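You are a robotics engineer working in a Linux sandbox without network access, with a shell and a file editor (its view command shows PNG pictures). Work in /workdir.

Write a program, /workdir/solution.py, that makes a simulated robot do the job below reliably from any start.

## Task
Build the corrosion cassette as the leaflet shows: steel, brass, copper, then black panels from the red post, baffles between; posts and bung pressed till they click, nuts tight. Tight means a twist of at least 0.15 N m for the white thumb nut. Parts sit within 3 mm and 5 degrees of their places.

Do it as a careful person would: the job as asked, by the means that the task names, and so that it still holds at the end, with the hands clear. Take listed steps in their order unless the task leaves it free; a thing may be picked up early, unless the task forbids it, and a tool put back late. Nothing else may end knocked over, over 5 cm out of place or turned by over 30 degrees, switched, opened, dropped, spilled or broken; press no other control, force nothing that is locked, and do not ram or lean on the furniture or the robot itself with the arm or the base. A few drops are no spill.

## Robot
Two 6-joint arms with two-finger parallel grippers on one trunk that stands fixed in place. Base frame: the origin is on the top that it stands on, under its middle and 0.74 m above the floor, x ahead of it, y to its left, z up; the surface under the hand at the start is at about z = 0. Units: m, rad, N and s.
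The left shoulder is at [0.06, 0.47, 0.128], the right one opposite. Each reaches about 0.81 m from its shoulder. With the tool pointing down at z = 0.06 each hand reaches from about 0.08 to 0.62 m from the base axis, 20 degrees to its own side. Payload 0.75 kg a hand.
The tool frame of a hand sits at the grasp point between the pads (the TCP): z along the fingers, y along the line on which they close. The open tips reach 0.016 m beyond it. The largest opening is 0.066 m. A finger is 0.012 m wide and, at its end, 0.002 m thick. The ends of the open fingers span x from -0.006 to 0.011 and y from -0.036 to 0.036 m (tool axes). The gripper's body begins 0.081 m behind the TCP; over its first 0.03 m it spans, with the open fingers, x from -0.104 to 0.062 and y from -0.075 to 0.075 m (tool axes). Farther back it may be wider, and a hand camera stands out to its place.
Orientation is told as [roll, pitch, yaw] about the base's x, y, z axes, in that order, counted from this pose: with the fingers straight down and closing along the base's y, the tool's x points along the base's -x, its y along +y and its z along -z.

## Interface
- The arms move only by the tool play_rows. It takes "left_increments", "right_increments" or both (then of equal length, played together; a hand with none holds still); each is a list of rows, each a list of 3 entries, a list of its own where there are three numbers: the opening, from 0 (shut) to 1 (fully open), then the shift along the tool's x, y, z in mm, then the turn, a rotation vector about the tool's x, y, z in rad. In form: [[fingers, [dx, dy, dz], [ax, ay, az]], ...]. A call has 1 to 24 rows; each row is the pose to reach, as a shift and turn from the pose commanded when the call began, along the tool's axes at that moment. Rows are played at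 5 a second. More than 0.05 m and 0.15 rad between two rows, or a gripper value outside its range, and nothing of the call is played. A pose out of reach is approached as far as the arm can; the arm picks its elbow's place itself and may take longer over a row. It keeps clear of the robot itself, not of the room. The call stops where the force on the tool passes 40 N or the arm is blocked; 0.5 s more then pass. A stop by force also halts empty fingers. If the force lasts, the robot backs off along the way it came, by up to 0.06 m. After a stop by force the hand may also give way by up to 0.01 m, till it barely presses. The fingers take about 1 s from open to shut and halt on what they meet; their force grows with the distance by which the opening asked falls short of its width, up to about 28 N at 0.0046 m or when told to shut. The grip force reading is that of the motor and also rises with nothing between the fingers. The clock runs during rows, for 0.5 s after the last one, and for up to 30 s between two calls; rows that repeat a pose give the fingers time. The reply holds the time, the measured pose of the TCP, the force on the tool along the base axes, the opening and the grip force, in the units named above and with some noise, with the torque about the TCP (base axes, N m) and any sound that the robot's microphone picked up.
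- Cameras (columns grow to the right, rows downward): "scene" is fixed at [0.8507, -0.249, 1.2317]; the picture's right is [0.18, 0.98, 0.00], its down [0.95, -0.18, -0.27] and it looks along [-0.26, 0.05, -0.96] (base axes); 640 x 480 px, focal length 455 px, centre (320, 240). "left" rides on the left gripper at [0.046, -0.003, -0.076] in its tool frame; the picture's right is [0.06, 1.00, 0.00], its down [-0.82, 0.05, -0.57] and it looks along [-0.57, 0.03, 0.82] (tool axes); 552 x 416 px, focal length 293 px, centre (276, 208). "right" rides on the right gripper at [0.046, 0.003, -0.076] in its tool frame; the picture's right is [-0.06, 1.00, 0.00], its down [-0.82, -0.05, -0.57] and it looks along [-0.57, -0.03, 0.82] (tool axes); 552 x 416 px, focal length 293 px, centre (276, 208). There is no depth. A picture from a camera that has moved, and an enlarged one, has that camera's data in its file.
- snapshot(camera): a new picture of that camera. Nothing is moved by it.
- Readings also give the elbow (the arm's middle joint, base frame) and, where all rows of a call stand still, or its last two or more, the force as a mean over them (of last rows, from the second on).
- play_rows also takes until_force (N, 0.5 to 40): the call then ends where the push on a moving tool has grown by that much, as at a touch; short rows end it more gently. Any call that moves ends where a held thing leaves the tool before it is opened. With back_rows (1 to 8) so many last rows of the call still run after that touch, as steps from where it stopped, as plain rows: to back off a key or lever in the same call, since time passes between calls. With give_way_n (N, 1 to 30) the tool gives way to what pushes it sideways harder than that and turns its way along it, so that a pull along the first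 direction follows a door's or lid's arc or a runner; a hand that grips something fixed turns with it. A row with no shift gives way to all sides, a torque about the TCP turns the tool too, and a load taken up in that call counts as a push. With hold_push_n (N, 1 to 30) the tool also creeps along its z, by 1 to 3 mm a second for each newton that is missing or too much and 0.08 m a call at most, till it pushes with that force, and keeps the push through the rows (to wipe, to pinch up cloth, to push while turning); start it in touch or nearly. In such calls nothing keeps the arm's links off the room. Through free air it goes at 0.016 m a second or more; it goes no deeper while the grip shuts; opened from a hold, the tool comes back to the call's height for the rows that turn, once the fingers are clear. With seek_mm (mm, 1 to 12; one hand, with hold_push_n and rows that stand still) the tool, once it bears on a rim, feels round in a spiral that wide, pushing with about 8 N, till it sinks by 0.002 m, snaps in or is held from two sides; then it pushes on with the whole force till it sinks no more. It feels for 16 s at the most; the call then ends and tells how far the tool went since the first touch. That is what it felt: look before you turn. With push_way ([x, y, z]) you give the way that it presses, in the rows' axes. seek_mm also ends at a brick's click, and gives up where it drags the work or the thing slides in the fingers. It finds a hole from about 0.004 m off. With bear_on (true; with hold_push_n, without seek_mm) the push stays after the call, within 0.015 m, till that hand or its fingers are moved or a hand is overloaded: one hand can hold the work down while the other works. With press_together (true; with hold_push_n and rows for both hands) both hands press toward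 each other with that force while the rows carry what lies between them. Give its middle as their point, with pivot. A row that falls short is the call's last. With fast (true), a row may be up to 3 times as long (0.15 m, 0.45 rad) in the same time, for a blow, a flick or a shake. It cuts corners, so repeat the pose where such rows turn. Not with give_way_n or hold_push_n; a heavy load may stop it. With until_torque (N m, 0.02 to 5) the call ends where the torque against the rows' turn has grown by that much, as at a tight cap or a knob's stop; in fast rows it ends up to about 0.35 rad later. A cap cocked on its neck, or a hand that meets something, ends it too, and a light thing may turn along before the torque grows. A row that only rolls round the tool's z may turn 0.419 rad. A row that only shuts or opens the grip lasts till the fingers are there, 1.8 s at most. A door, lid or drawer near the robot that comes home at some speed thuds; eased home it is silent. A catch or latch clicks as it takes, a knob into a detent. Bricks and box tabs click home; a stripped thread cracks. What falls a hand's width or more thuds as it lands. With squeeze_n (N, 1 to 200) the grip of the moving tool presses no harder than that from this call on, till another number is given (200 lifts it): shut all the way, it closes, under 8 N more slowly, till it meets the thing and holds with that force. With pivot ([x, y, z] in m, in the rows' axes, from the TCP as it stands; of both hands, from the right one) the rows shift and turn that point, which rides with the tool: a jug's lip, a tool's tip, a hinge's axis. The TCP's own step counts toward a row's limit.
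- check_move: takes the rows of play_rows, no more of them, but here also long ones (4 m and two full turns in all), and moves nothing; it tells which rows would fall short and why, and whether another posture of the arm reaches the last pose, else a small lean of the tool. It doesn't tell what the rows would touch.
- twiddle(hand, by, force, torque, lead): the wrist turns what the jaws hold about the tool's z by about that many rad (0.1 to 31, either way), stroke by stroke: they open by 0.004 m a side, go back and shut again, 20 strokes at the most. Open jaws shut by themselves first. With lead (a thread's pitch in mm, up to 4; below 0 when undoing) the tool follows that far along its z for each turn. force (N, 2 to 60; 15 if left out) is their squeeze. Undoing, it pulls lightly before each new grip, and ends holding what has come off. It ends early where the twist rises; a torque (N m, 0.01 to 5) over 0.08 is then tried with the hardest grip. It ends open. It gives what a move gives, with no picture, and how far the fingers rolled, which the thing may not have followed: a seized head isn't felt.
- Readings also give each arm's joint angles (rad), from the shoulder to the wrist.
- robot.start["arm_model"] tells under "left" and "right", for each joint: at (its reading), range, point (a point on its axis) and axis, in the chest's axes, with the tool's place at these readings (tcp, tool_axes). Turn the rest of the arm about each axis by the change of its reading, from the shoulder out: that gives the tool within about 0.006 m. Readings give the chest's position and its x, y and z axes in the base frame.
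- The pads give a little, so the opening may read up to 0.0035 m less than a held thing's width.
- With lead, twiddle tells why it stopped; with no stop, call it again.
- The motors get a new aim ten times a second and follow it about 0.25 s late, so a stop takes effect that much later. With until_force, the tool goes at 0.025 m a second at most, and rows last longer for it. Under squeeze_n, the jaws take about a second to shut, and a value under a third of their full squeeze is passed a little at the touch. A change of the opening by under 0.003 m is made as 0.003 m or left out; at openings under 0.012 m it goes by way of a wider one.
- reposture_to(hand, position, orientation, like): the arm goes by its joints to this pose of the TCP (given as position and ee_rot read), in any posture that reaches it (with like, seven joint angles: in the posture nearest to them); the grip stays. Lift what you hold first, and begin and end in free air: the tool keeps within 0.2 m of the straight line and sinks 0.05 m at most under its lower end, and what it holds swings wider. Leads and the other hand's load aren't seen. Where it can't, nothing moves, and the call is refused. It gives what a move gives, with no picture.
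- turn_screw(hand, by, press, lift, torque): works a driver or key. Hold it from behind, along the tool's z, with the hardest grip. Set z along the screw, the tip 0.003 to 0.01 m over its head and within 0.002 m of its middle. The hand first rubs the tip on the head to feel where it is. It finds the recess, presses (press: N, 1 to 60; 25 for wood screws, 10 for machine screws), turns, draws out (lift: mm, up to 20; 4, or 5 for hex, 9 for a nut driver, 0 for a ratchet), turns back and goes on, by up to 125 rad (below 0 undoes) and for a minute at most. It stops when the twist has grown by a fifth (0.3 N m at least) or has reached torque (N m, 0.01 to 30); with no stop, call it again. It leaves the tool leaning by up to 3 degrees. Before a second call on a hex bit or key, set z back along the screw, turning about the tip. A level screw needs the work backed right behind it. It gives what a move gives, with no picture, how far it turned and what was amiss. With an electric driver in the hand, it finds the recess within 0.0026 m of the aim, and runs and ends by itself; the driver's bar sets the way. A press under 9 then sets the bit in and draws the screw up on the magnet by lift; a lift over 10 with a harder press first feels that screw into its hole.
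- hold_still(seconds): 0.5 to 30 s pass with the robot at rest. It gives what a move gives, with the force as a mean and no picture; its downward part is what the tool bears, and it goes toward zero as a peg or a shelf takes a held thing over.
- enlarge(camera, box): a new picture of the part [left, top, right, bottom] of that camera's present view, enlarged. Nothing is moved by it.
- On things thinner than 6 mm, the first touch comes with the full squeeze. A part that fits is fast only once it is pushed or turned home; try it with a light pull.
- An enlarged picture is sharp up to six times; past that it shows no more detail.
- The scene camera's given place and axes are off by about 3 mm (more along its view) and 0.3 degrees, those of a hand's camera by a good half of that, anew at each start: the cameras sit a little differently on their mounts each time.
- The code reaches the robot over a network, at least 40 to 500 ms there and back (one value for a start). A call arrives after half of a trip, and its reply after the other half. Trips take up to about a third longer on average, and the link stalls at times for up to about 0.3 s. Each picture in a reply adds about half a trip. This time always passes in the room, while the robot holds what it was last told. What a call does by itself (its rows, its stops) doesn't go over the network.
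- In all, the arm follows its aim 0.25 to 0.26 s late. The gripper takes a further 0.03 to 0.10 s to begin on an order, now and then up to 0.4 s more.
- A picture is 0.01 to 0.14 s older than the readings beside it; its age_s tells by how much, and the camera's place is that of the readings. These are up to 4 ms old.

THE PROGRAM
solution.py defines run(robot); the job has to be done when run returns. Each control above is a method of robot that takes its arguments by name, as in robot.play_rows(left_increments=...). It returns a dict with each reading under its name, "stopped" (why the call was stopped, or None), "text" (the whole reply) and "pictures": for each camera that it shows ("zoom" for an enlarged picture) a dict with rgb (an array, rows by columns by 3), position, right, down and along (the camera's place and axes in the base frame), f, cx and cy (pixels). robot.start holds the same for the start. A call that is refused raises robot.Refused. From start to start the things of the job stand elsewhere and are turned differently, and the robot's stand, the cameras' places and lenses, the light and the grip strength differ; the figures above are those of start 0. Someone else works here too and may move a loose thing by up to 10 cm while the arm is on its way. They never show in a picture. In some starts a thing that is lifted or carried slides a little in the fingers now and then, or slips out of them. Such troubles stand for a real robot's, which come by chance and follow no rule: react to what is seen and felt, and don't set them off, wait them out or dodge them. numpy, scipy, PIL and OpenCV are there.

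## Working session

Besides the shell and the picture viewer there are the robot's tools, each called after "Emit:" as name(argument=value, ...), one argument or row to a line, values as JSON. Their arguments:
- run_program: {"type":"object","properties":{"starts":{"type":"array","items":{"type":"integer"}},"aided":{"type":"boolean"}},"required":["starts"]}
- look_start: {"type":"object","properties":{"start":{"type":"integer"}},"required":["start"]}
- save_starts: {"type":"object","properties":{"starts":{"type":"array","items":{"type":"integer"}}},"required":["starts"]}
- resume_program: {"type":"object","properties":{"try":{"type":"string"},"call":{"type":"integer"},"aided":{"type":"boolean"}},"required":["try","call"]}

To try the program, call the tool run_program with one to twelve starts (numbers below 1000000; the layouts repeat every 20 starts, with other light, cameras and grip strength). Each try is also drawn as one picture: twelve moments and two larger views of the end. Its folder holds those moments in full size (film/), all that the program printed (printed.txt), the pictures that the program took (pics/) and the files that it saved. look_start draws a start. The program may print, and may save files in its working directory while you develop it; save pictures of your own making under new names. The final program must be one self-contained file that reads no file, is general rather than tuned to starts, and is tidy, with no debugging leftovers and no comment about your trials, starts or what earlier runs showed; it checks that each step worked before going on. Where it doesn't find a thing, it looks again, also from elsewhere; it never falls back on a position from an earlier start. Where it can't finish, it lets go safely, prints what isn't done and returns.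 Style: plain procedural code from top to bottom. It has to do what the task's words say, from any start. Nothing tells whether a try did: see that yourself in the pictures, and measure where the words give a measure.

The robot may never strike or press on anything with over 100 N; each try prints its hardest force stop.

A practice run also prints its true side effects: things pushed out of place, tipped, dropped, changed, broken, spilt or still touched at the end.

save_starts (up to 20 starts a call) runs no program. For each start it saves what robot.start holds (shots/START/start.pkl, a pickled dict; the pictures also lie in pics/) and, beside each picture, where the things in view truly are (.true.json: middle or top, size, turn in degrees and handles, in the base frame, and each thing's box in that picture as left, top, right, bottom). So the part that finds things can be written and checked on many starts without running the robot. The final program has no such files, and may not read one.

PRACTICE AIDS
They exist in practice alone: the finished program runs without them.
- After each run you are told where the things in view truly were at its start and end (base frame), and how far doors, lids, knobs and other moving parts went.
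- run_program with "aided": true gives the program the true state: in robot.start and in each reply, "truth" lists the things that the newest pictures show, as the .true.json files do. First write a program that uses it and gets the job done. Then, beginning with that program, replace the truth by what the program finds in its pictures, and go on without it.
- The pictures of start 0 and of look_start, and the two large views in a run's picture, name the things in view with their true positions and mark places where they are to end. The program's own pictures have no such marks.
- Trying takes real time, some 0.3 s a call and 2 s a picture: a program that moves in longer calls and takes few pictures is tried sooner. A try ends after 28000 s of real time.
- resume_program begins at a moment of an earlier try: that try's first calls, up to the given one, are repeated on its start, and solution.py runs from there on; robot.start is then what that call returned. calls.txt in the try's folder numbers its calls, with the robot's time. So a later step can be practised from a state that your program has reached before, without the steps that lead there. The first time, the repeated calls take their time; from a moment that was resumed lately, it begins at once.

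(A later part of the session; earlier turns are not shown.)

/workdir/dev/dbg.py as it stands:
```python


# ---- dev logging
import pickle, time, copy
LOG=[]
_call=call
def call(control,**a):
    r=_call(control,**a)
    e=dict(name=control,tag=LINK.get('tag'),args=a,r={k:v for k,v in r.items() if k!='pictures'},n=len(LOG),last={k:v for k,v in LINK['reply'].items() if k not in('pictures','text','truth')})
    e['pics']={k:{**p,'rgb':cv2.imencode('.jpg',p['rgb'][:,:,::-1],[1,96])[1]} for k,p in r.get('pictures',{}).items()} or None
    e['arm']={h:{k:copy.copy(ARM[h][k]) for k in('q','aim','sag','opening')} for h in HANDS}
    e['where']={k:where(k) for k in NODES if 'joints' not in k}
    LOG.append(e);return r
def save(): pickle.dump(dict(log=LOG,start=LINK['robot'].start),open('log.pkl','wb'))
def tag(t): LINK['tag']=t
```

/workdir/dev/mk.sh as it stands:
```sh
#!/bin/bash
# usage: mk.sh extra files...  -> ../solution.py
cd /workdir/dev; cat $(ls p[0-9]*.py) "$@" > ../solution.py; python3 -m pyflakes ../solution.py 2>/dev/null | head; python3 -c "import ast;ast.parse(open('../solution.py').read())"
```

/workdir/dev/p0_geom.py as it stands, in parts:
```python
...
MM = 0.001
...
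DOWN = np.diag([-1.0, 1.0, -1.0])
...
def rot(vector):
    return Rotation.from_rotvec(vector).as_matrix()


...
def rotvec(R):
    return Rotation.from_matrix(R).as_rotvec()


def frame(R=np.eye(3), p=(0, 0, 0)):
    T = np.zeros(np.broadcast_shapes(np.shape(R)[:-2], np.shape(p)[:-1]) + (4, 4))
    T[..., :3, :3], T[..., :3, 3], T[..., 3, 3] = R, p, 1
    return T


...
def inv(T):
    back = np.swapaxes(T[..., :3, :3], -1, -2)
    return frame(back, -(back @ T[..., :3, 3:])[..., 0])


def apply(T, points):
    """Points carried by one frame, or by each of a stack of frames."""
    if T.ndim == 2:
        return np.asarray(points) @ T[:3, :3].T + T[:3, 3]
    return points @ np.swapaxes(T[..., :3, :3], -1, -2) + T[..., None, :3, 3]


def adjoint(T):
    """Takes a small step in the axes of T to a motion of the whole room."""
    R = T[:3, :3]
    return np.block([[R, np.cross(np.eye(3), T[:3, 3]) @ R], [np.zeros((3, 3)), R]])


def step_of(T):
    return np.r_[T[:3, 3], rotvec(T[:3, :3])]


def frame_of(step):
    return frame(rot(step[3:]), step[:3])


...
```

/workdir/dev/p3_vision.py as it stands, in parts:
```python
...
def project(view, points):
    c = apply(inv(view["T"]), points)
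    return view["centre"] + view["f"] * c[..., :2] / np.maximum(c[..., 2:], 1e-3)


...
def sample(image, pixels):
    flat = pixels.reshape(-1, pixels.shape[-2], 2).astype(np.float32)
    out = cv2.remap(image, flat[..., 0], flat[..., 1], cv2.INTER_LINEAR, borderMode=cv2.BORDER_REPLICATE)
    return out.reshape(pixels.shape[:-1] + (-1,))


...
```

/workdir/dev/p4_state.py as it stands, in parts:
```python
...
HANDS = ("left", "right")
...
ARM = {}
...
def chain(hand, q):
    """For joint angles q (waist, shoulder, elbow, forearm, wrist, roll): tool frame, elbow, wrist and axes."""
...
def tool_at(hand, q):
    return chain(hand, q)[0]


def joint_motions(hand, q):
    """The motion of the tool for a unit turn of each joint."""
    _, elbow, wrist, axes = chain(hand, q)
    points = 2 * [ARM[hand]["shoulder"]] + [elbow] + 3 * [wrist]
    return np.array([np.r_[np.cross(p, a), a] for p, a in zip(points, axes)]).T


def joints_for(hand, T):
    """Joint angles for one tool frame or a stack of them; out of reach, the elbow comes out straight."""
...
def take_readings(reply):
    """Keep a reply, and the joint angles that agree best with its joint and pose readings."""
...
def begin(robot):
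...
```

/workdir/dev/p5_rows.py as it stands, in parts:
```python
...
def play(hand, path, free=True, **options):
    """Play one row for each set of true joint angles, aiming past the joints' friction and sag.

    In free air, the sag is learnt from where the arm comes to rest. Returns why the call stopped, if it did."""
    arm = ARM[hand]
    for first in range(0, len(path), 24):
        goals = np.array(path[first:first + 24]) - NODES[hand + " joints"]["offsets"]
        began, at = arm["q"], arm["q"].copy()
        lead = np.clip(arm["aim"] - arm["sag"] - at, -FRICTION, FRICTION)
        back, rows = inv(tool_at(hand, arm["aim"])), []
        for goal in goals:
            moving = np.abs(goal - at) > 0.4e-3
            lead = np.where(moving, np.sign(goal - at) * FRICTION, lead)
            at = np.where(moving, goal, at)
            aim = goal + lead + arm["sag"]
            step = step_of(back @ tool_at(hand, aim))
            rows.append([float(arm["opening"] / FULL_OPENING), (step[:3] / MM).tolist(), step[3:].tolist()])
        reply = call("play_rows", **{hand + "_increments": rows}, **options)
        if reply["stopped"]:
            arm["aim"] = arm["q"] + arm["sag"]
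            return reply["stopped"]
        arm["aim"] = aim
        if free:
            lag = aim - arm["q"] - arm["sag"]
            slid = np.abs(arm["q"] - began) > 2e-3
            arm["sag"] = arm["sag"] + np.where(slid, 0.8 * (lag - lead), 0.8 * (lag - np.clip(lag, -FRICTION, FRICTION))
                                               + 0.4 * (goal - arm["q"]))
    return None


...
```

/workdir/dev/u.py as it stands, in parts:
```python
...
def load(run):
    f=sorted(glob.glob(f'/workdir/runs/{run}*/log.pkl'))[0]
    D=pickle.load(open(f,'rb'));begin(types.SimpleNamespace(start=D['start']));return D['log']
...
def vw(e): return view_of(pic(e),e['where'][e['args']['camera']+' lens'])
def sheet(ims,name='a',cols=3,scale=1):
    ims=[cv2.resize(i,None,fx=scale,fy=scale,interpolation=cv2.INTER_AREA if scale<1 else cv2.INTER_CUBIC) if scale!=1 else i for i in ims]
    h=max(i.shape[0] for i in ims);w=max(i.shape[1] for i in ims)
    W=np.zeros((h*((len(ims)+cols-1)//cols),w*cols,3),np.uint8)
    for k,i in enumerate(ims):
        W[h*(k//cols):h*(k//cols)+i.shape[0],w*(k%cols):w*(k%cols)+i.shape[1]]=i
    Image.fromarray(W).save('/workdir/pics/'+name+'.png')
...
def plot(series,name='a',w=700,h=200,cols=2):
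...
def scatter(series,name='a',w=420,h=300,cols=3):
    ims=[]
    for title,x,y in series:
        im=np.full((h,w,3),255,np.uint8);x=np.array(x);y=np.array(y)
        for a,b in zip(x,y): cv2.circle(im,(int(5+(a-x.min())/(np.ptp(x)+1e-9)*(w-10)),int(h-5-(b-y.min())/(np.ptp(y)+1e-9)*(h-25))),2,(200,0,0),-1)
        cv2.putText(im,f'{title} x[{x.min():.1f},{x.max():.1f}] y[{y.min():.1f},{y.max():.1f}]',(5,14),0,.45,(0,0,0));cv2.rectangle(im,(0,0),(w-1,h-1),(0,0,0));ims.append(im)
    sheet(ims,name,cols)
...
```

View /workdir/pics/a.png

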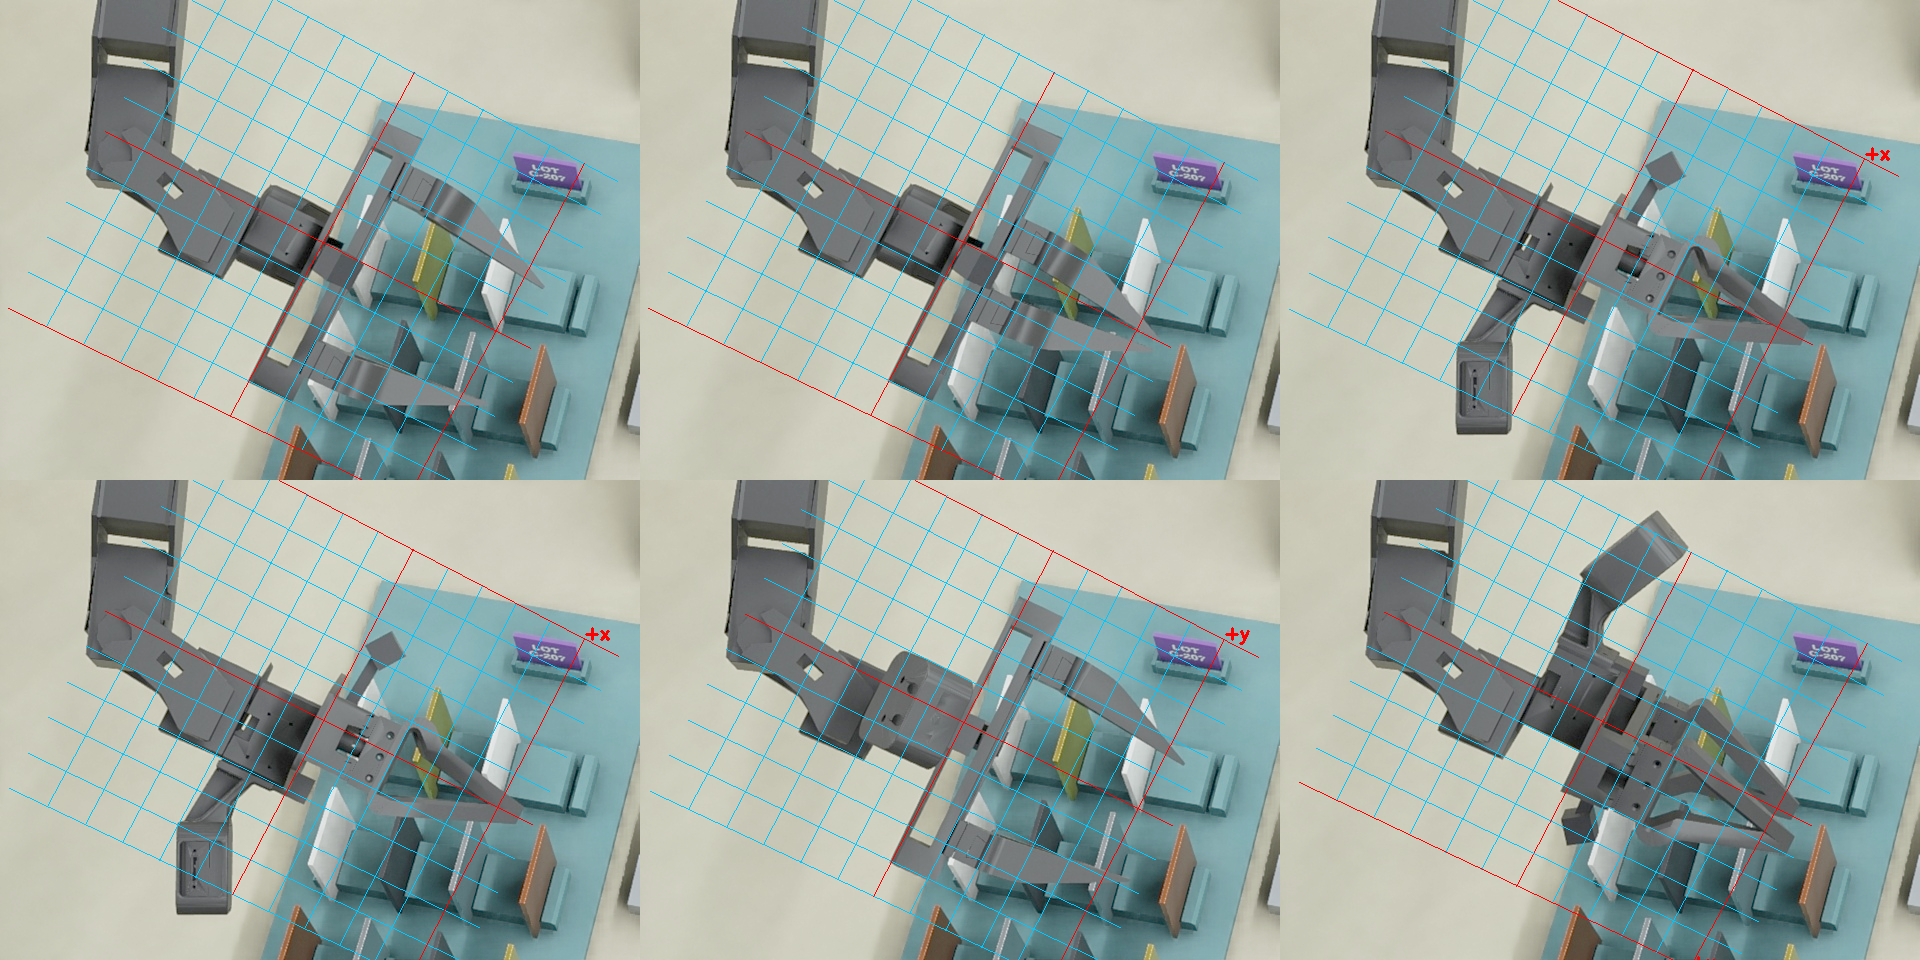

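View /workdir/pics/b.png

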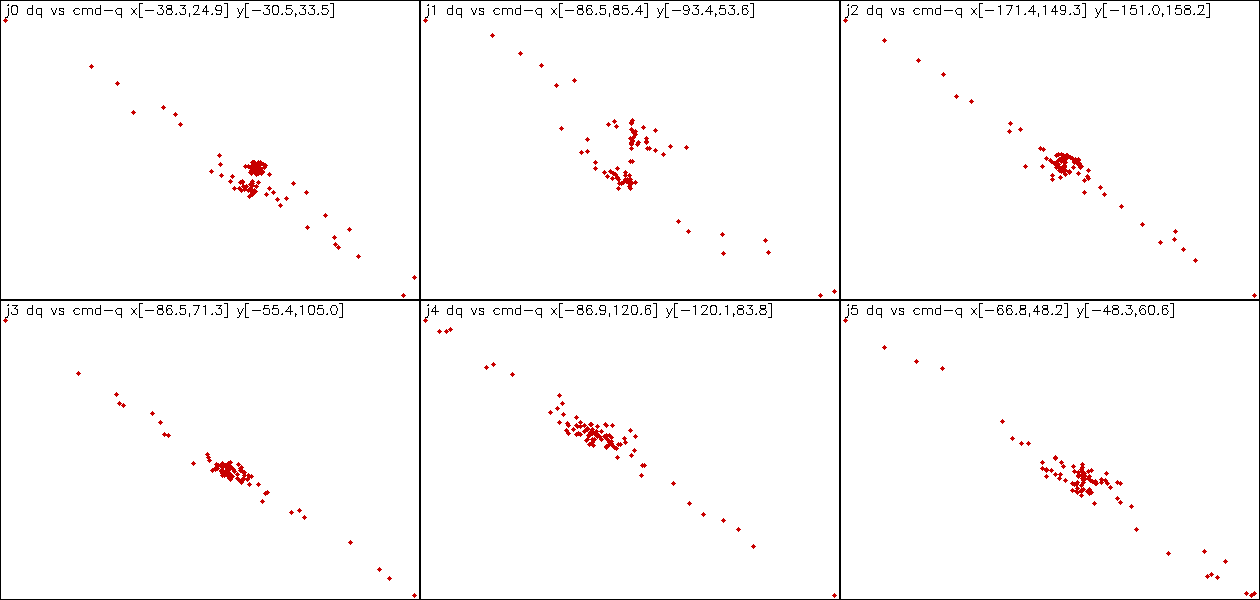

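```bash
cd /workdir/dev; python3 - <<'EOF'
exec(open('u.py').read())
L=load('008')
ims=[]
E=[e for e in L if e['pics']]
for e,side,off in ((E[3],0,0),(E[1],1,0),(E[4],1,0)):
    v=vw(e);T=e['where']['right']
    a,z=np.meshgrid(np.arange(-130,100,1/3.),np.arange(-240,30,1/3.))
    P=np.stack([0*a,a,z] if side else [a,0*a,z],-1)*MM
    im=sample(v['rgb'],project(v,apply(T,P)))
    im=(255*(im/255.)**.55).astype(np.uint8)
    for k in range(-120,100,20):
        cv2.line(im,((k+130)*3,0),((k+130)*3,810),(255,0,0) if k==0 else (0,200,255),1);cv2.putText(im,str(k),((k+130)*3,805),0,.4,(255,0,0))
    for k in range(-240,30,20):
        cv2.line(im,(0,(k+240)*3),(690,(k+240)*3),(255,0,0) if k==0 else (0,200,255),1);cv2.putText(im,str(k),(0,(k+240)*3),0,.4,(255,0,0))
    ims.append(im)
sheet(ims,'a',3)
P=[e for e in L if e['name']=='play_rows' and 'right_increments' in e['args']][-97:]
q=np.array([e['arm']['right']['q'] for e in P])[:-1];c=np.array([e['arm']['right']['aim'] for e in P])[1:]
scatter([(f'j{j} dq vs cmd-q',np.clip(np.diff(q[:,j])*1e3,-25,25),(c-q)[1:,j]*1e3) for j in range(6)],'b')
EOF
```

```text
(no output)
```

View /workdir/pics/a.png

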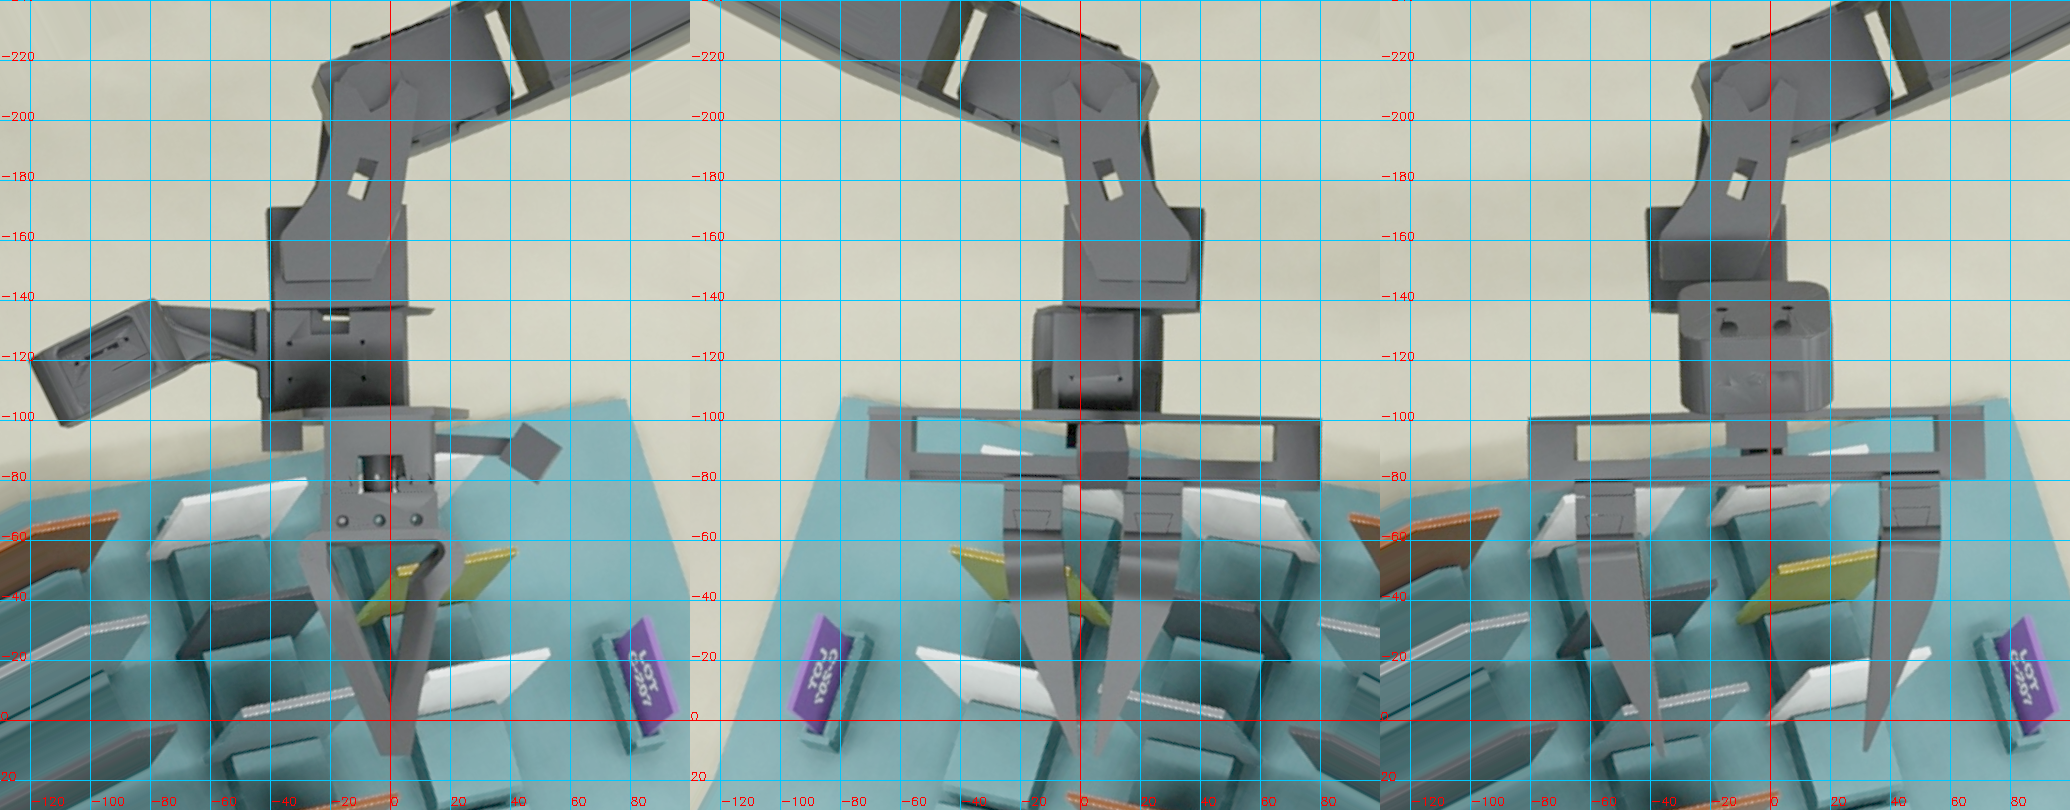

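View /workdir/pics/b.png

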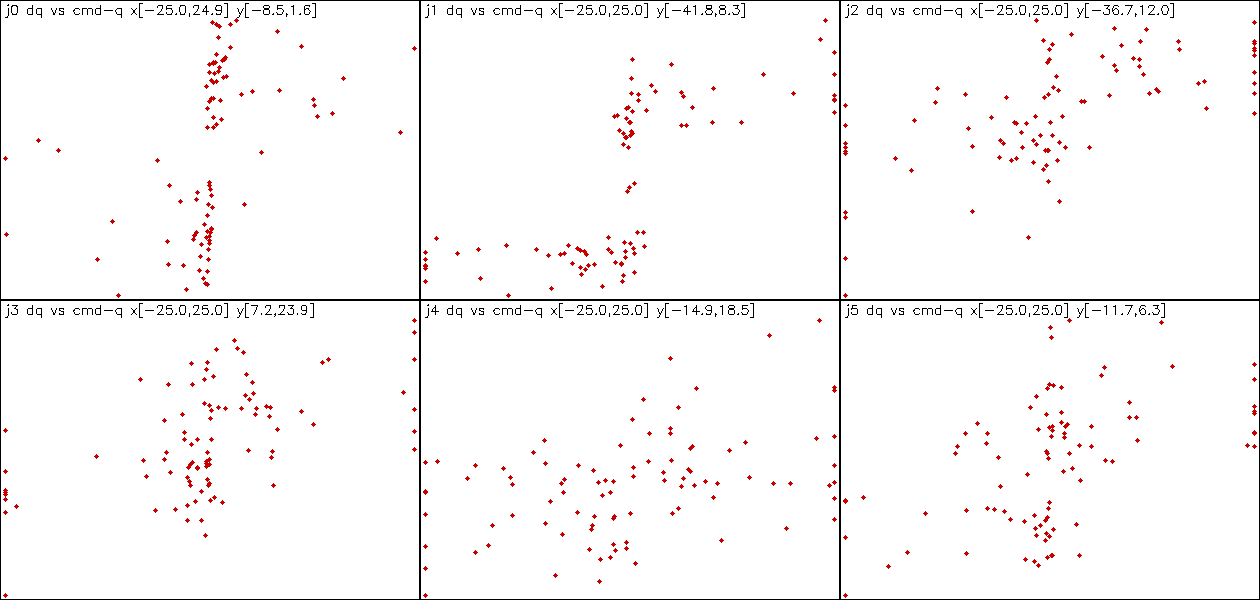

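```bash
cd /workdir/dev
python3 - <<'EOF'
exec(open('u.py').read())
L=load('008')
P=[e for e in L if e['name']=='play_rows' and 'right_increments' in e['args']][-97:]
q=np.array([e['arm']['right']['q'] for e in P])[:-1];c=np.array([e['arm']['right']['aim'] for e in P])[1:]
plot([(f'j{j} cmd(red) q(blue)',[(c[:50,j]-c[:50,j].mean())*1e3,(q[:50,j]-q[:50,j].mean())*1e3]) for j in range(6)],'a',w=900,h=300)
for e in P[10:16]: print(np.round([r[1]+[x*1000 for x in r[2]] for r in e['args']['right_increments']][-1],1),len(e['args']['right_increments']),e['r']['time_s'],e['r']['right_wrist_force'],e['r']['right_wrist_torque'])
print(P[12]['r']['text'])
EOF
```

```text
[ 1.2  4.3  4.  -0.5 11.7 -5.3] 2 83.0 [-21.3, -8.9, -5.8] [0.05, -0.32, 0.03]
[ 2.9 -1.6  3.6 10.6  9.4  6.3] 2 84.0 [-19.8, -8.9, -5.9] [0.22, -0.26, 0.07]
[ -5.7   0.8 -13.1 -15.4 -34.7  -4.1] 2 85.1 [24.5, 9.7, 4.8] [-0.03, 0.42, -0.05]
[ 14.9   0.   -7.   -5.8 -16.2  21.4] 3 86.3 [23.6, 9.9, 4.0] [-0.06, 0.37, -0.01]
[-1.1 -2.6  8.7  6.4  7.5  6.2] 2 87.4 [-12.2, -5.4, -5.2] [0.04, -0.16, 0.0]
[ 0.3 -1.2  0.5  3.1  4.5 -6.8] 2 88.4 [-12.7, -5.2, -4.5] [0.28, -0.19, 0.0]
time_s: 85.1
left_position: [0.3783, 0.5003, 0.2056]
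left_ee_rot: [0.002, -0.016, 0.176]
left_wrist_force: [0.5, 0.5, -0.2]
left_wrist_torque: [-0.04, -0.01, -0.01]
left_width: 0.0659
left_grasp_force: 0.1
left_joint angles: [-0.093, -0.136, 0.0, 1.799, -0.003, 1.463, 0.084]
left_elbow: [0.0779, 0.4721, 0.4328]
right_position: [0.6103, -0.2523, 0.1499]
right_ee_rot: [0.007, -0.332, -0.003]
right_wrist_force: [24.5, 9.7, 4.8]
right_wrist_torque: [-0.03, 0.42, -0.05]
right_width: 0.0659
right_grasp_force: 0.1
right_joint angles: [0.419, 0.663, 0.0, 0.871, -0.131, 1.304, 0.436]
right_elbow: [0.2711, -0.3762, 0.3281]
right joints allow a turn about the tool's z of: [2.618, -3.491]
chest position: [-0.0002, -0.0, 0.1281]
chest axes: [[1.0, 0.0, 0.0], [0.0, 1.0, 0.0], [0.0, 0.0, 1.0]]
```

View /workdir/pics/a.png

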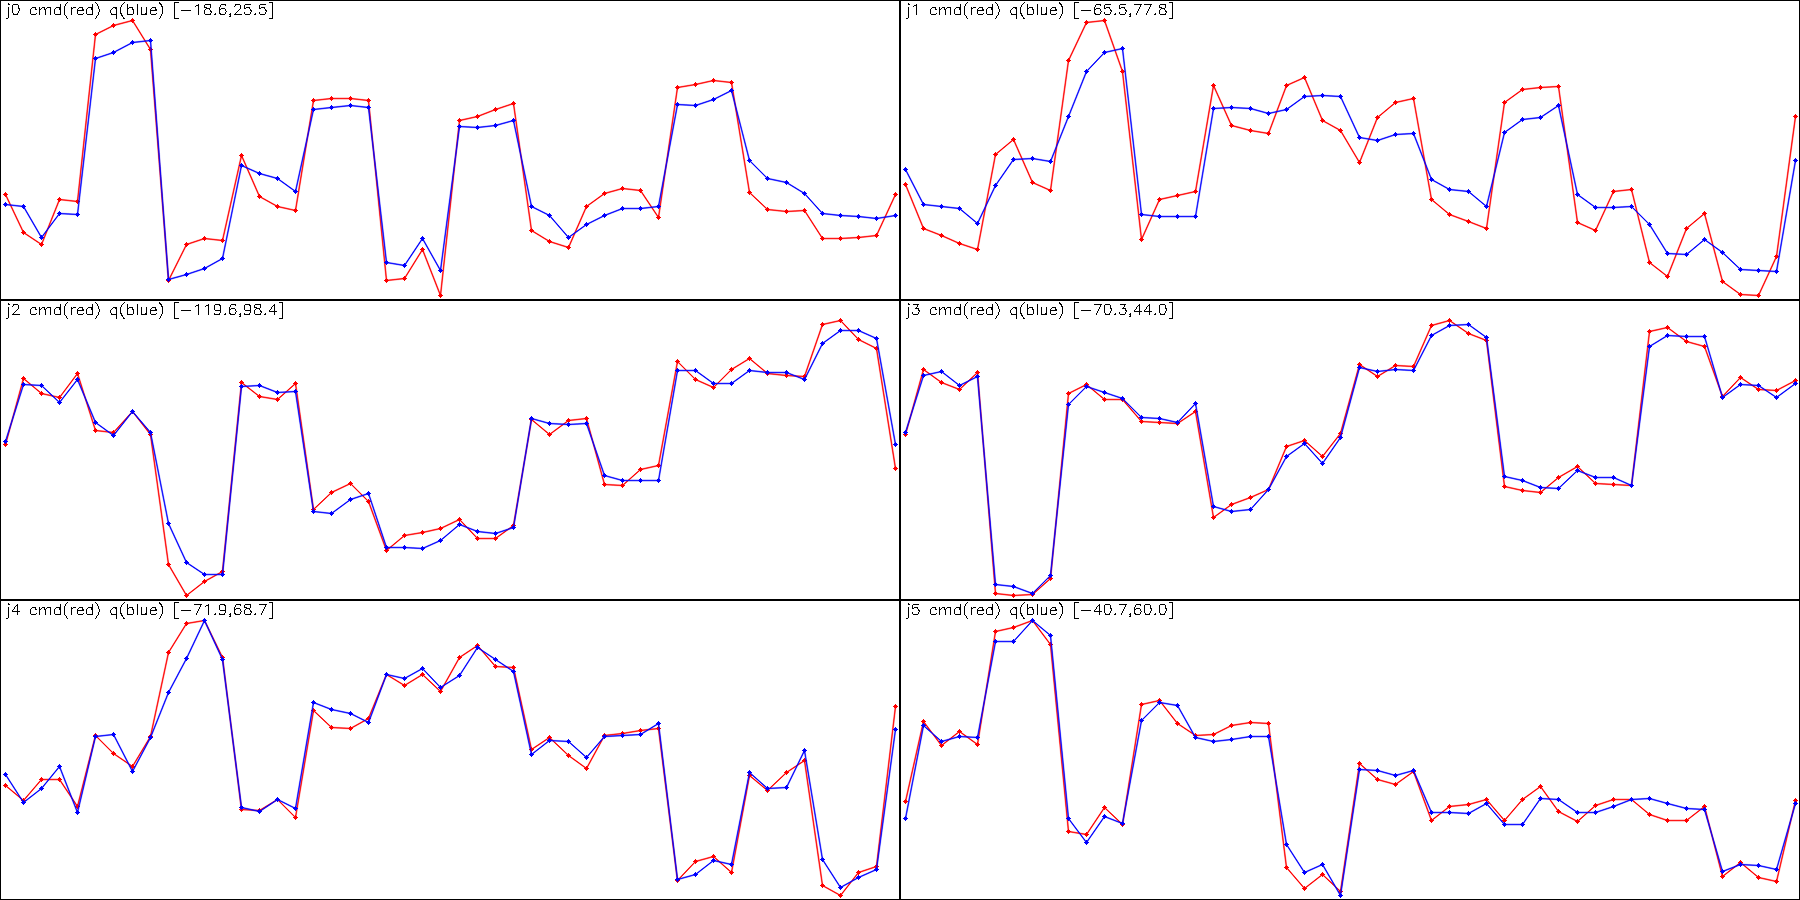

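```bash
cd /workdir/dev; cat e4.py; python3 - <<'EOF'
exec(open('u.py').read())
L=load('008')
P=[e for e in L if e['name']=='play_rows' and 'right_increments' in e['args']][-97:]
q=np.array([e['arm']['right']['q'] for e in P])[:-1]*1e3;c=np.array([e['arm']['right']['aim'] for e in P])[1:]*1e3
R=[]
for j in range(6):
    def res(x): return q[1:,j]-np.clip(q[:-1,j],c[1:,j]-x[0]-x[1],c[1:,j]-x[0]+x[1])-x[2]*np.diff(c[:,j])
    r=least_squares(res,[np.mean(c[:,j]-q[:,j]),3,0]);R.append(r.fun);print(j,r.x,r.fun.std(),'ac',np.corrcoef(r.fun[1:],r.fun[:-1])[0,1])
R=np.array(R);print(np.corrcoef(R))
J=joint_motions('right',q.mean(0)/1e3);T=tool_at('right',q.mean(0)/1e3);A=adjoint(frame(p=-T[:3,3]))@J
print('cart',(A@R).std(1));print(np.corrcoef(A@R))
W=np.array([np.r_[e['r']['right_wrist_force'],e['r']['right_wrist_torque']] for e in P])[:-1]
D=np.c_[c-q,np.ones(len(q))]
K=np.linalg.lstsq(D,W,rcond=None)[0];print(K);print('res',(W-D@K).std(0),W.std(0))
tau=W@A
print([np.corrcoef(tau[:,j],(c-q)[:,j])[0,1].round(2) for j in range(6)],tau.std(0))
print(np.linalg.svd(W-W.mean(0))[1]/10)
EOF
```

```text
def kin(model,q):
    T=np.eye(4);J=[]
    for k in range(7):
        if k==2: continue
        a=np.array(model['axis'][k]);a/=np.linalg.norm(a);p=np.array(model['point'][k])+[0,0,.128]
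        J.append((T[:3,:3]@a,T[:3,:3]@p+T[:3,3]))
        R=rv(a*(q[k]-model['at'][k]));T=T@mk(R,p-R@p)
    u,_,v=np.linalg.svd(np.array(model['tool_axes']).T)
    return T@mk(u@v,np.array(model['tcp'])+[0,0,.128])
def run(robot):
    init(robot)
    try:
        h='left';M=robot.start['arm_model'][h]
        for p,R in(((0.42,0.2,0.12),ori(0)),((0.5,0.02,0.12),ori(0,40,0))):
            go(h,mk(R,p),hold=3)
            q0=np.array(S['r'][h+'_joint angles']);cur=np.zeros(7)
            def jm(path,tag):
                nonlocal cur
                A=np.linalg.inv(kin(M,q0+cur));rows=[]
                for d in path:
                    D=A@kin(M,q0+d);rows.append([1,(D[:3,3]*1000).tolist(),vr(D[:3,:3]).tolist()])
                cur=path[-1];call('play_rows',tag=(tag,cur.tolist()),left_increments=rows)
            u=np.array([1,2,0,1.5,1,1,1])*.001
            for k in list(range(0,14,2))+list(range(14,-14,-2))+list(range(-14,1,2)):
                jm([u*k]*2,'tri')
            for i in range(3): call('hold_still',tag=('hold',cur.tolist()),seconds=2)
            rng=np.random.default_rng(1)
            b=np.array([3,12,0,7,3,3,3])*.001
            for i in range(16):
                c=rng.normal(size=7)*u*4;c[2]=0
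                if i<8: path=[c+b*a*(-1)**k for k,a in enumerate(np.linspace(2.2,0.3,12))]
                else: path=[c+b*a*(-1)**k for k,a in enumerate(np.linspace(1.7,0.4,10)) for _ in range(2)]
                jm(path+[c,c],'dith')
    finally:
        save()
0 [-3.27  3.61  0.06] 1.1458033639845555 ac 0.12287971808155393
1 [-20.1   15.28  -0.03] 2.842431293863913 ac 0.25629438898341206
2 [-4.49  8.67 -0.02] 5.4644477515763725 ac 0.12456551399585734
3 [16.7   2.2  -0.03] 2.0381433900343917 ac 0.07367374307111572
4 [-1.42  2.9  -0.04] 5.000880361439842 ac 0.14857885405530155
5 [-2.84  3.41 -0.02] 2.4514751212763026 ac 0.03197689424275717
[[ 1.    0.02 -0.01 -0.46  0.01  0.35]
 [ 0.02  1.   -0.79  0.01  0.72 -0.09]
 [-0.01 -0.79  1.   -0.   -0.86  0.13]
 [-0.46  0.01 -0.    1.   -0.03 -0.42]
 [ 0.01  0.72 -0.86 -0.03  1.    0.  ]
 [ 0.35 -0.09  0.13 -0.42  0.    1.  ]]
cart [0.54 0.61 1.12 2.18 3.19 2.31]
[[ 1.    0.01  0.32  0.17 -0.46  0.12]
 [ 0.01  1.    0.1   0.29 -0.22  0.38]
 [ 0.32  0.1   1.    0.29 -0.55  0.02]
 [ 0.17  0.29  0.29  1.   -0.43  0.1 ]
 [-0.46 -0.22 -0.55 -0.43  1.   -0.28]
 [ 0.12  0.38  0.02  0.1  -0.28  1.  ]]
[[  0.19   0.06   0.09   0.01   0.01   0.  ]
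 [ -0.77  -0.37  -0.01   0.    -0.01   0.  ]
 [  0.96   0.46   0.49  -0.     0.01   0.  ]
 [  0.39   0.2    0.15  -0.02   0.    -0.  ]
 [  0.89   0.44   0.31   0.    -0.01   0.  ]
 [  0.06   0.02   0.03  -0.01  -0.     0.  ]
 [-13.67  -6.89  -0.67   0.42  -0.12   0.06]]
res [6.02 2.99 2.47 0.12 0.22 0.04] [16.2   7.74  4.18  0.15  0.29  0.05]
[np.float64(-0.17), np.float64(0.41), np.float64(-0.77), np.float64(-0.21), np.float64(0.48), np.float64(-0.21)] [0.68 1.82 4.46 0.16 3.39 0.04]
[17.93  2.12  0.62  0.17  0.09  0.03]
```

```bash
cd /workdir/dev; cat > t8.py <<'EOF'
exec(open('u.py').read())
def old(run):
    L=pickle.load(open(glob.glob(f'/workdir/runs/{run}*/log.pkl')[0],'rb'))
    if isinstance(L,dict): begin(types.SimpleNamespace(start=L['start']));return L['start'],L['log']
    s={**L[0]['r'],'pictures':L[0]['pics']};begin(types.SimpleNamespace(start=s));return s,L
def grav(h,q):
    T,el,wr,_=chain(h,q);J=joint_motions(h,q);sh=ARM[h]['shoulder'];out=np.zeros(6)
    for m,p,n in((.6,sh+.65*(el-sh),2),(.9,(el+wr)/2,3),(.8,apply(T,[-.01,0,-.125]),6)):
        F=np.array([0,0,-9.81*m]);out[:n]+=J[:,:n].T@np.r_[F,np.cross(p,F)]
    return out
if __name__=='__main__':
 for run in('006_start9','006_start12','008','005'):
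  for h in HANDS:
    s,L=old(run);C0=ARM[h]['read'].copy();D=np.eye(4);rows=[];qp=ARM[h]['q']
    for l in L:
        if l['name']=='play_rows' and h+'_increments' in l['args']:
            a=l['args'][h+'_increments'];prev=D@frame(rot(a[0][2]),np.array(a[0][1])*MM);a=a[-1];D=D@frame(rot(a[2]),np.array(a[1])*MM);take_readings(l['r']);q=ARM[h]['q']
            if l['r']['stopped']: print('stop');break
            if q[2]>.35 and q[4]>.3: rows.append((D,q,q-qp,grav(h,q)))
            qp=q
    if len(rows)<30: continue
    Ds,Q,DQ,G=map(np.array,zip(*rows));S=np.clip(DQ/.004,-1,1);W=(np.abs(DQ)>.004)*1.+.15
    A=np.array([np.diag([1,1,1,.25,.25,.25])@adjoint(inv(tool_at(h,q)))@joint_motions(h,q) for q in Q])
    def res(x):
        lag=joints_for(h,C0@frame_of(x[:6]*1e-3)@Ds)-Q
        return (lag*1e3-x[6:12]*G-S*(x[12:18]+x[18:24]*np.abs(G)))
    r=least_squares(lambda x:np.r_[(res(x)*W/[1,3,5,2,5,2]).ravel(),x[6:12]/30,x[18:]/5],np.zeros(24),loss='soft_l1');x=r.x
    C=C0@frame_of(x[:6]*1e-3)
    print(run,h,len(Q),'cmd0-read mm',(C[:3,3]-C0[:3,3])*1e3,'rot vs DOWN',rotvec(C[:3,:3]@DOWN.T)*1e3,'read',rotvec(C0[:3,:3]@DOWN.T)*1e3)
    print('  k',x[6:12],'band',x[12:18],'load',x[18:],'G',G.mean(0),G.std(0));print('  res',np.sqrt((res(x)**2*W**2).sum(0)/(W**2).sum(0)))
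EOF
python3 t8.py
```

```text
006_start9 left 59 cmd0-read mm [-0.89  0.18  8.99] rot vs DOWN [-7.27 -5.6  -5.42] read [ 8.02  8.98 -5.04]
  k [  0.    -3.05  -2.23 -15.41   9.64  -2.09] band [ 1.54  9.19 23.24  1.45  1.75  3.47] load [ 0.    0.44 -5.05  2.8  -1.64  0.17] G [ 0.    6.94  3.76 -0.    0.1   0.  ] [0.   1.   0.07 0.11 0.08 0.02]
  res [2.52 6.06 4.41 2.73 3.78 3.06]
006_start9 right 59 cmd0-read mm [ 1.4  -0.3   6.13] rot vs DOWN [ 2.5  11.81 -4.42] read [19.05 18.95 -5.18]
  k [  0.    -1.91  -1.56  -5.06  -2.13 -11.41] band [ 1.64  6.58 -6.43  1.22  2.56  3.96] load [-0.    0.66  3.47  1.21  1.67  0.55] G [ 0.    6.44  3.75  0.    0.13 -0.01] [0.   0.94 0.08 0.1  0.09 0.02]
  res [2.12 4.63 4.93 2.85 4.47 3.2 ]
006_start12 left 59 cmd0-read mm [-0.54  0.33  7.72] rot vs DOWN [-2.03 -3.2  -5.77] read [11.02  9.97 -5.05]
  k [ -0.    -2.62  -2.37 -10.98  12.14  42.59] band [1.18 2.89 9.76 2.06 2.82 3.16] load [ 0.    1.44 -0.89  4.49 -3.42  0.22] G [ 0.    6.54  3.75 -0.01  0.12  0.  ] [0.   0.96 0.08 0.12 0.07 0.02]
  res [2.4  6.94 6.95 3.42 4.26 3.41]
006_start12 right 59 cmd0-read mm [ 0.26 -0.06  6.34] rot vs DOWN [ 5.34 10.45 -3.25] read [19.04 20.96 -4.2 ]
  k [ -0.    -2.74  -1.36 -14.48  -3.2  -10.97] band [1.65 6.58 7.8  1.96 3.38 2.55] load [ 0.    0.98 -0.24 -0.23 -8.93  0.13] G [ 0.    6.83  3.76  0.01  0.11 -0.  ] [0.   0.9  0.08 0.1  0.09 0.02]
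  res [2.22 4.56 5.29 2.45 3.92 3.72]
008 right 129 cmd0-read mm [-0.83 -1.38  7.02] rot vs DOWN [ 3.65 15.69 -4.18] read [19.05 18.95 -5.18]
  k [ -0.    -3.17   1.67  -6.91  -6.91 -23.08] band [ 2.35 -5.92  5.74  2.39  1.6   2.8 ] load [-0.    2.49  0.17 -1.51  1.24 -0.57] G [ 0.    8.23  3.86  0.    0.17 -0.  ] [0.   0.51 0.13 0.23 0.14 0.02]
  res [1.73 3.92 6.23 2.55 4.93 2.74]
```

```bash
cd /workdir/dev; python3 - <<'EOF'
exec(open('t8.py').read().split("if __name__")[0])
s,L=old('008');prev=None
for l in L:
    if 'right_position' in l['r']:
        take_readings(l['r']);q=ARM['right']['q'];a=l['args'].get('right_increments')
        if a and not any(a[-1][1]): print('zero row',(q-prev)*1e3)
        prev=q
s,L=old('007');prev=None;n=0
for l in L[1:]:
    take_readings(l['r']);q=ARM['left']['q']
    if l['tag'] and l['tag'][0] in('tri','hold') and n<34:
        n+=1;print(l['tag'][0],np.array(l['tag'][1])[[0,1,3,4,5,6]]*1e3 if n%3==0 else '',(q-prev)*1e3,step_of(inv(Tp)@ARM['left']['read'])*1e3)
    prev=q;Tp=ARM['left']['read']
EOF
```

```text
zero row [ 0.23 -1.51  1.93  0.07 -1.38 -0.16]
zero row [ 0.14 -0.6  -0.12  0.11  0.74  1.23]
zero row [-0.09 -0.05  0.13  0.77  0.1  -0.2 ]
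zero row [ 0.09 -0.27 -0.14 -2.25 -0.24 -0.3 ]
zero row [-0.06 -0.44  0.67 -0.31 -0.63 -1.74]
zero row [-0.18  0.08  0.13 -0.08  0.07 -0.11]
zero row [ 0.06 -0.27  0.55 -0.65  0.64  0.45]
tri  [ 0.14  0.37  0.43 -0.24  0.08  0.09] [ 0.1  0.1  0.3 -0.   1.  -0. ]
tri  [-0.23 -0.05  7.   -2.67 -4.21 -0.81] [ 1.2   0.11  2.   -1.    3.99 -2.01]
tri [4. 8. 6. 4. 4. 4.] [ 0.34  5.17  1.53  0.4  -1.31  0.13] [-0.01  0.31  2.8  -3.    3.   -0.  ]
tri  [-1.    4.78  3.12 -4.36  5.22 -1.47] [ 2.28  0.11  3.01 -4.99 14.   -0.96]
tri  [-1.87  1.16  6.33 -2.25 -4.48 -0.64] [ 1.46 -0.5   2.43  1.    3.    0.01]
tri [10. 20. 15. 10. 10. 10.] [-4.82  2.92  2.24 -1.58  0.99 -4.68] [ 2.16 -1.4   1.94 -3.    6.    0.03]
tri  [-0.24  4.57  2.5  -3.44  3.85 -0.64] [ 1.62  0.29  2.75 -4.93 10.02 -1.9 ]
tri  [-0.66  7.02  1.96 -2.77  6.69 -1.84] [ 1.96  0.57  3.68 -6.91 14.03 -1.78]
tri [12. 24. 18. 12. 12. 12.] [ 0.18  0.48  0.49 -0.08 -6.11  5.08] [-0.91 -0.61  0.34  2.75 -3.09  4.94]
tri  [ 0.21 -0.54  0.9  -0.21  1.02  0.14] [ 0.3   0.3   0.02 -0.    1.    0.02]
tri  [ 2.35  0.4  -2.49  6.99  1.63  1.83] [-1.68  1.7  -0.56 -5.05 -5.02  0.91]
tri [ 6. 12.  9.  6.  6.  6.] [ 1.73 -0.51 -3.05 -1.   -0.15  0.95] [-1.05 -0.08 -1.15  4.   -1.   -0.02]
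tri  [ 3.37 -0.24 -0.97  0.51 -8.34  1.05] [-2.48  0.1  -0.41  5.12 -8.96 -3.13]
tri  [ 1.68 -0.87 -4.63  0.84  3.67  1.7 ] [-0.94  0.41 -1.73 -0.03 -2.01  0.98]
tri [0. 0. 0. 0. 0. 0.] [ 3.72 -1.63 -1.63 -0.52 -0.91  3.38] [-1.46  0.81 -1.24  3.03 -2.99 -1.03]
tri  [ 0.6  -6.52  0.25  7.19 -6.2   6.89] [ -1.92   0.61  -2.85   1.82 -14.06   7.89]
tri  [ 2.94 -0.67 -8.23  0.22 -0.21  2.41] [-2.66 -0.28 -2.74  5.   -7.   -0.03]
tri [ -6. -12.  -9.  -6.  -6.  -6.] [ 3.27 -2.18 -5.87 -1.01  0.31  3.24] [-1.98  0.11 -2.72  6.   -5.    0.01]
tri  [-0.29 -8.22 -0.03  7.72 -3.84  0.48] [ -1.48   0.59  -3.71   1.01 -14.99   3.07]
tri  [ 0.84 -2.83 -1.03  0.06  0.33  1.43] [-0.42  0.19 -1.6   2.   -3.    0.02]
tri [-12. -24. -18. -12. -12. -12.] [ 1.8  -3.11 -5.65  6.73  0.46  2.16] [-2.44  0.89 -3.07  0.04 -9.99  2.07]
tri  [ 2.92 -3.87 -1.2  -1.24 -3.06  3.16] [-1.45  0.3  -2.07  5.   -7.    0.07]
tri  [ 0.48 -2.16 -0.15 -0.07 -6.38  0.3 ] [-1.24 -0.6  -1.05  5.   -6.    0.09]
tri [-10. -20. -15. -10. -10. -10.] [-4.76 -0.47  0.3  -0.33  3.02 -3.85] [ 1.89 -1.42 -0.15 -1.    2.   -0.03]
tri  [ 0.2   0.45 -1.09 -1.8   3.35 -5.21] [ 0.4  -0.   -0.11 -0.16  3.92 -5.06]
tri  [-2.44  0.16  2.7  -0.38  1.02 -1.7 ] [ 1.53 -0.39  0.86 -2.    3.   -0.04]
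tri [-4. -8. -6. -4. -4. -4.] [ 0.22 -0.25  0.65 -2.84  3.61  0.41] [ 1.    0.2   0.07 -0.    5.   -0.07]
tri  [-2.72  0.15  6.12 -3.94 -1.04 -1.94] [ 2.34 -0.78  1.86 -0.    6.   -0.08]
tri  [-3.94  4.87  3.74 -0.11  0.25 -4.  ] [ 1.95 -0.76  3.28 -5.    8.   -0.09]
hold [0. 0. 0. 0. 0. 0.] [-0.3   0.02  1.66  0.66 -0.36 -0.23] [ 0.3  0.2  0.5 -2.   0.   0. ]
hold  [-0.38  0.29  0.57 -0.72  0.48 -0.11] [ 0.4  -0.1   0.3   0.    2.   -0.01]
hold  [-0.38  0.79  0.28  0.34  0.42 -0.23] [ 0.2   0.    0.4  -2.    1.   -0.01]
tri [0. 0. 0. 0. 0. 0.] [0. 0. 0. 0. 0. 0.] [0. 0. 0. 0. 0. 0.]
tri  [-0.14  9.22 -3.25  1.29  4.3  -3.01] [ 2.79  0.28  3.67 -8.36  3.99  0.81]
```

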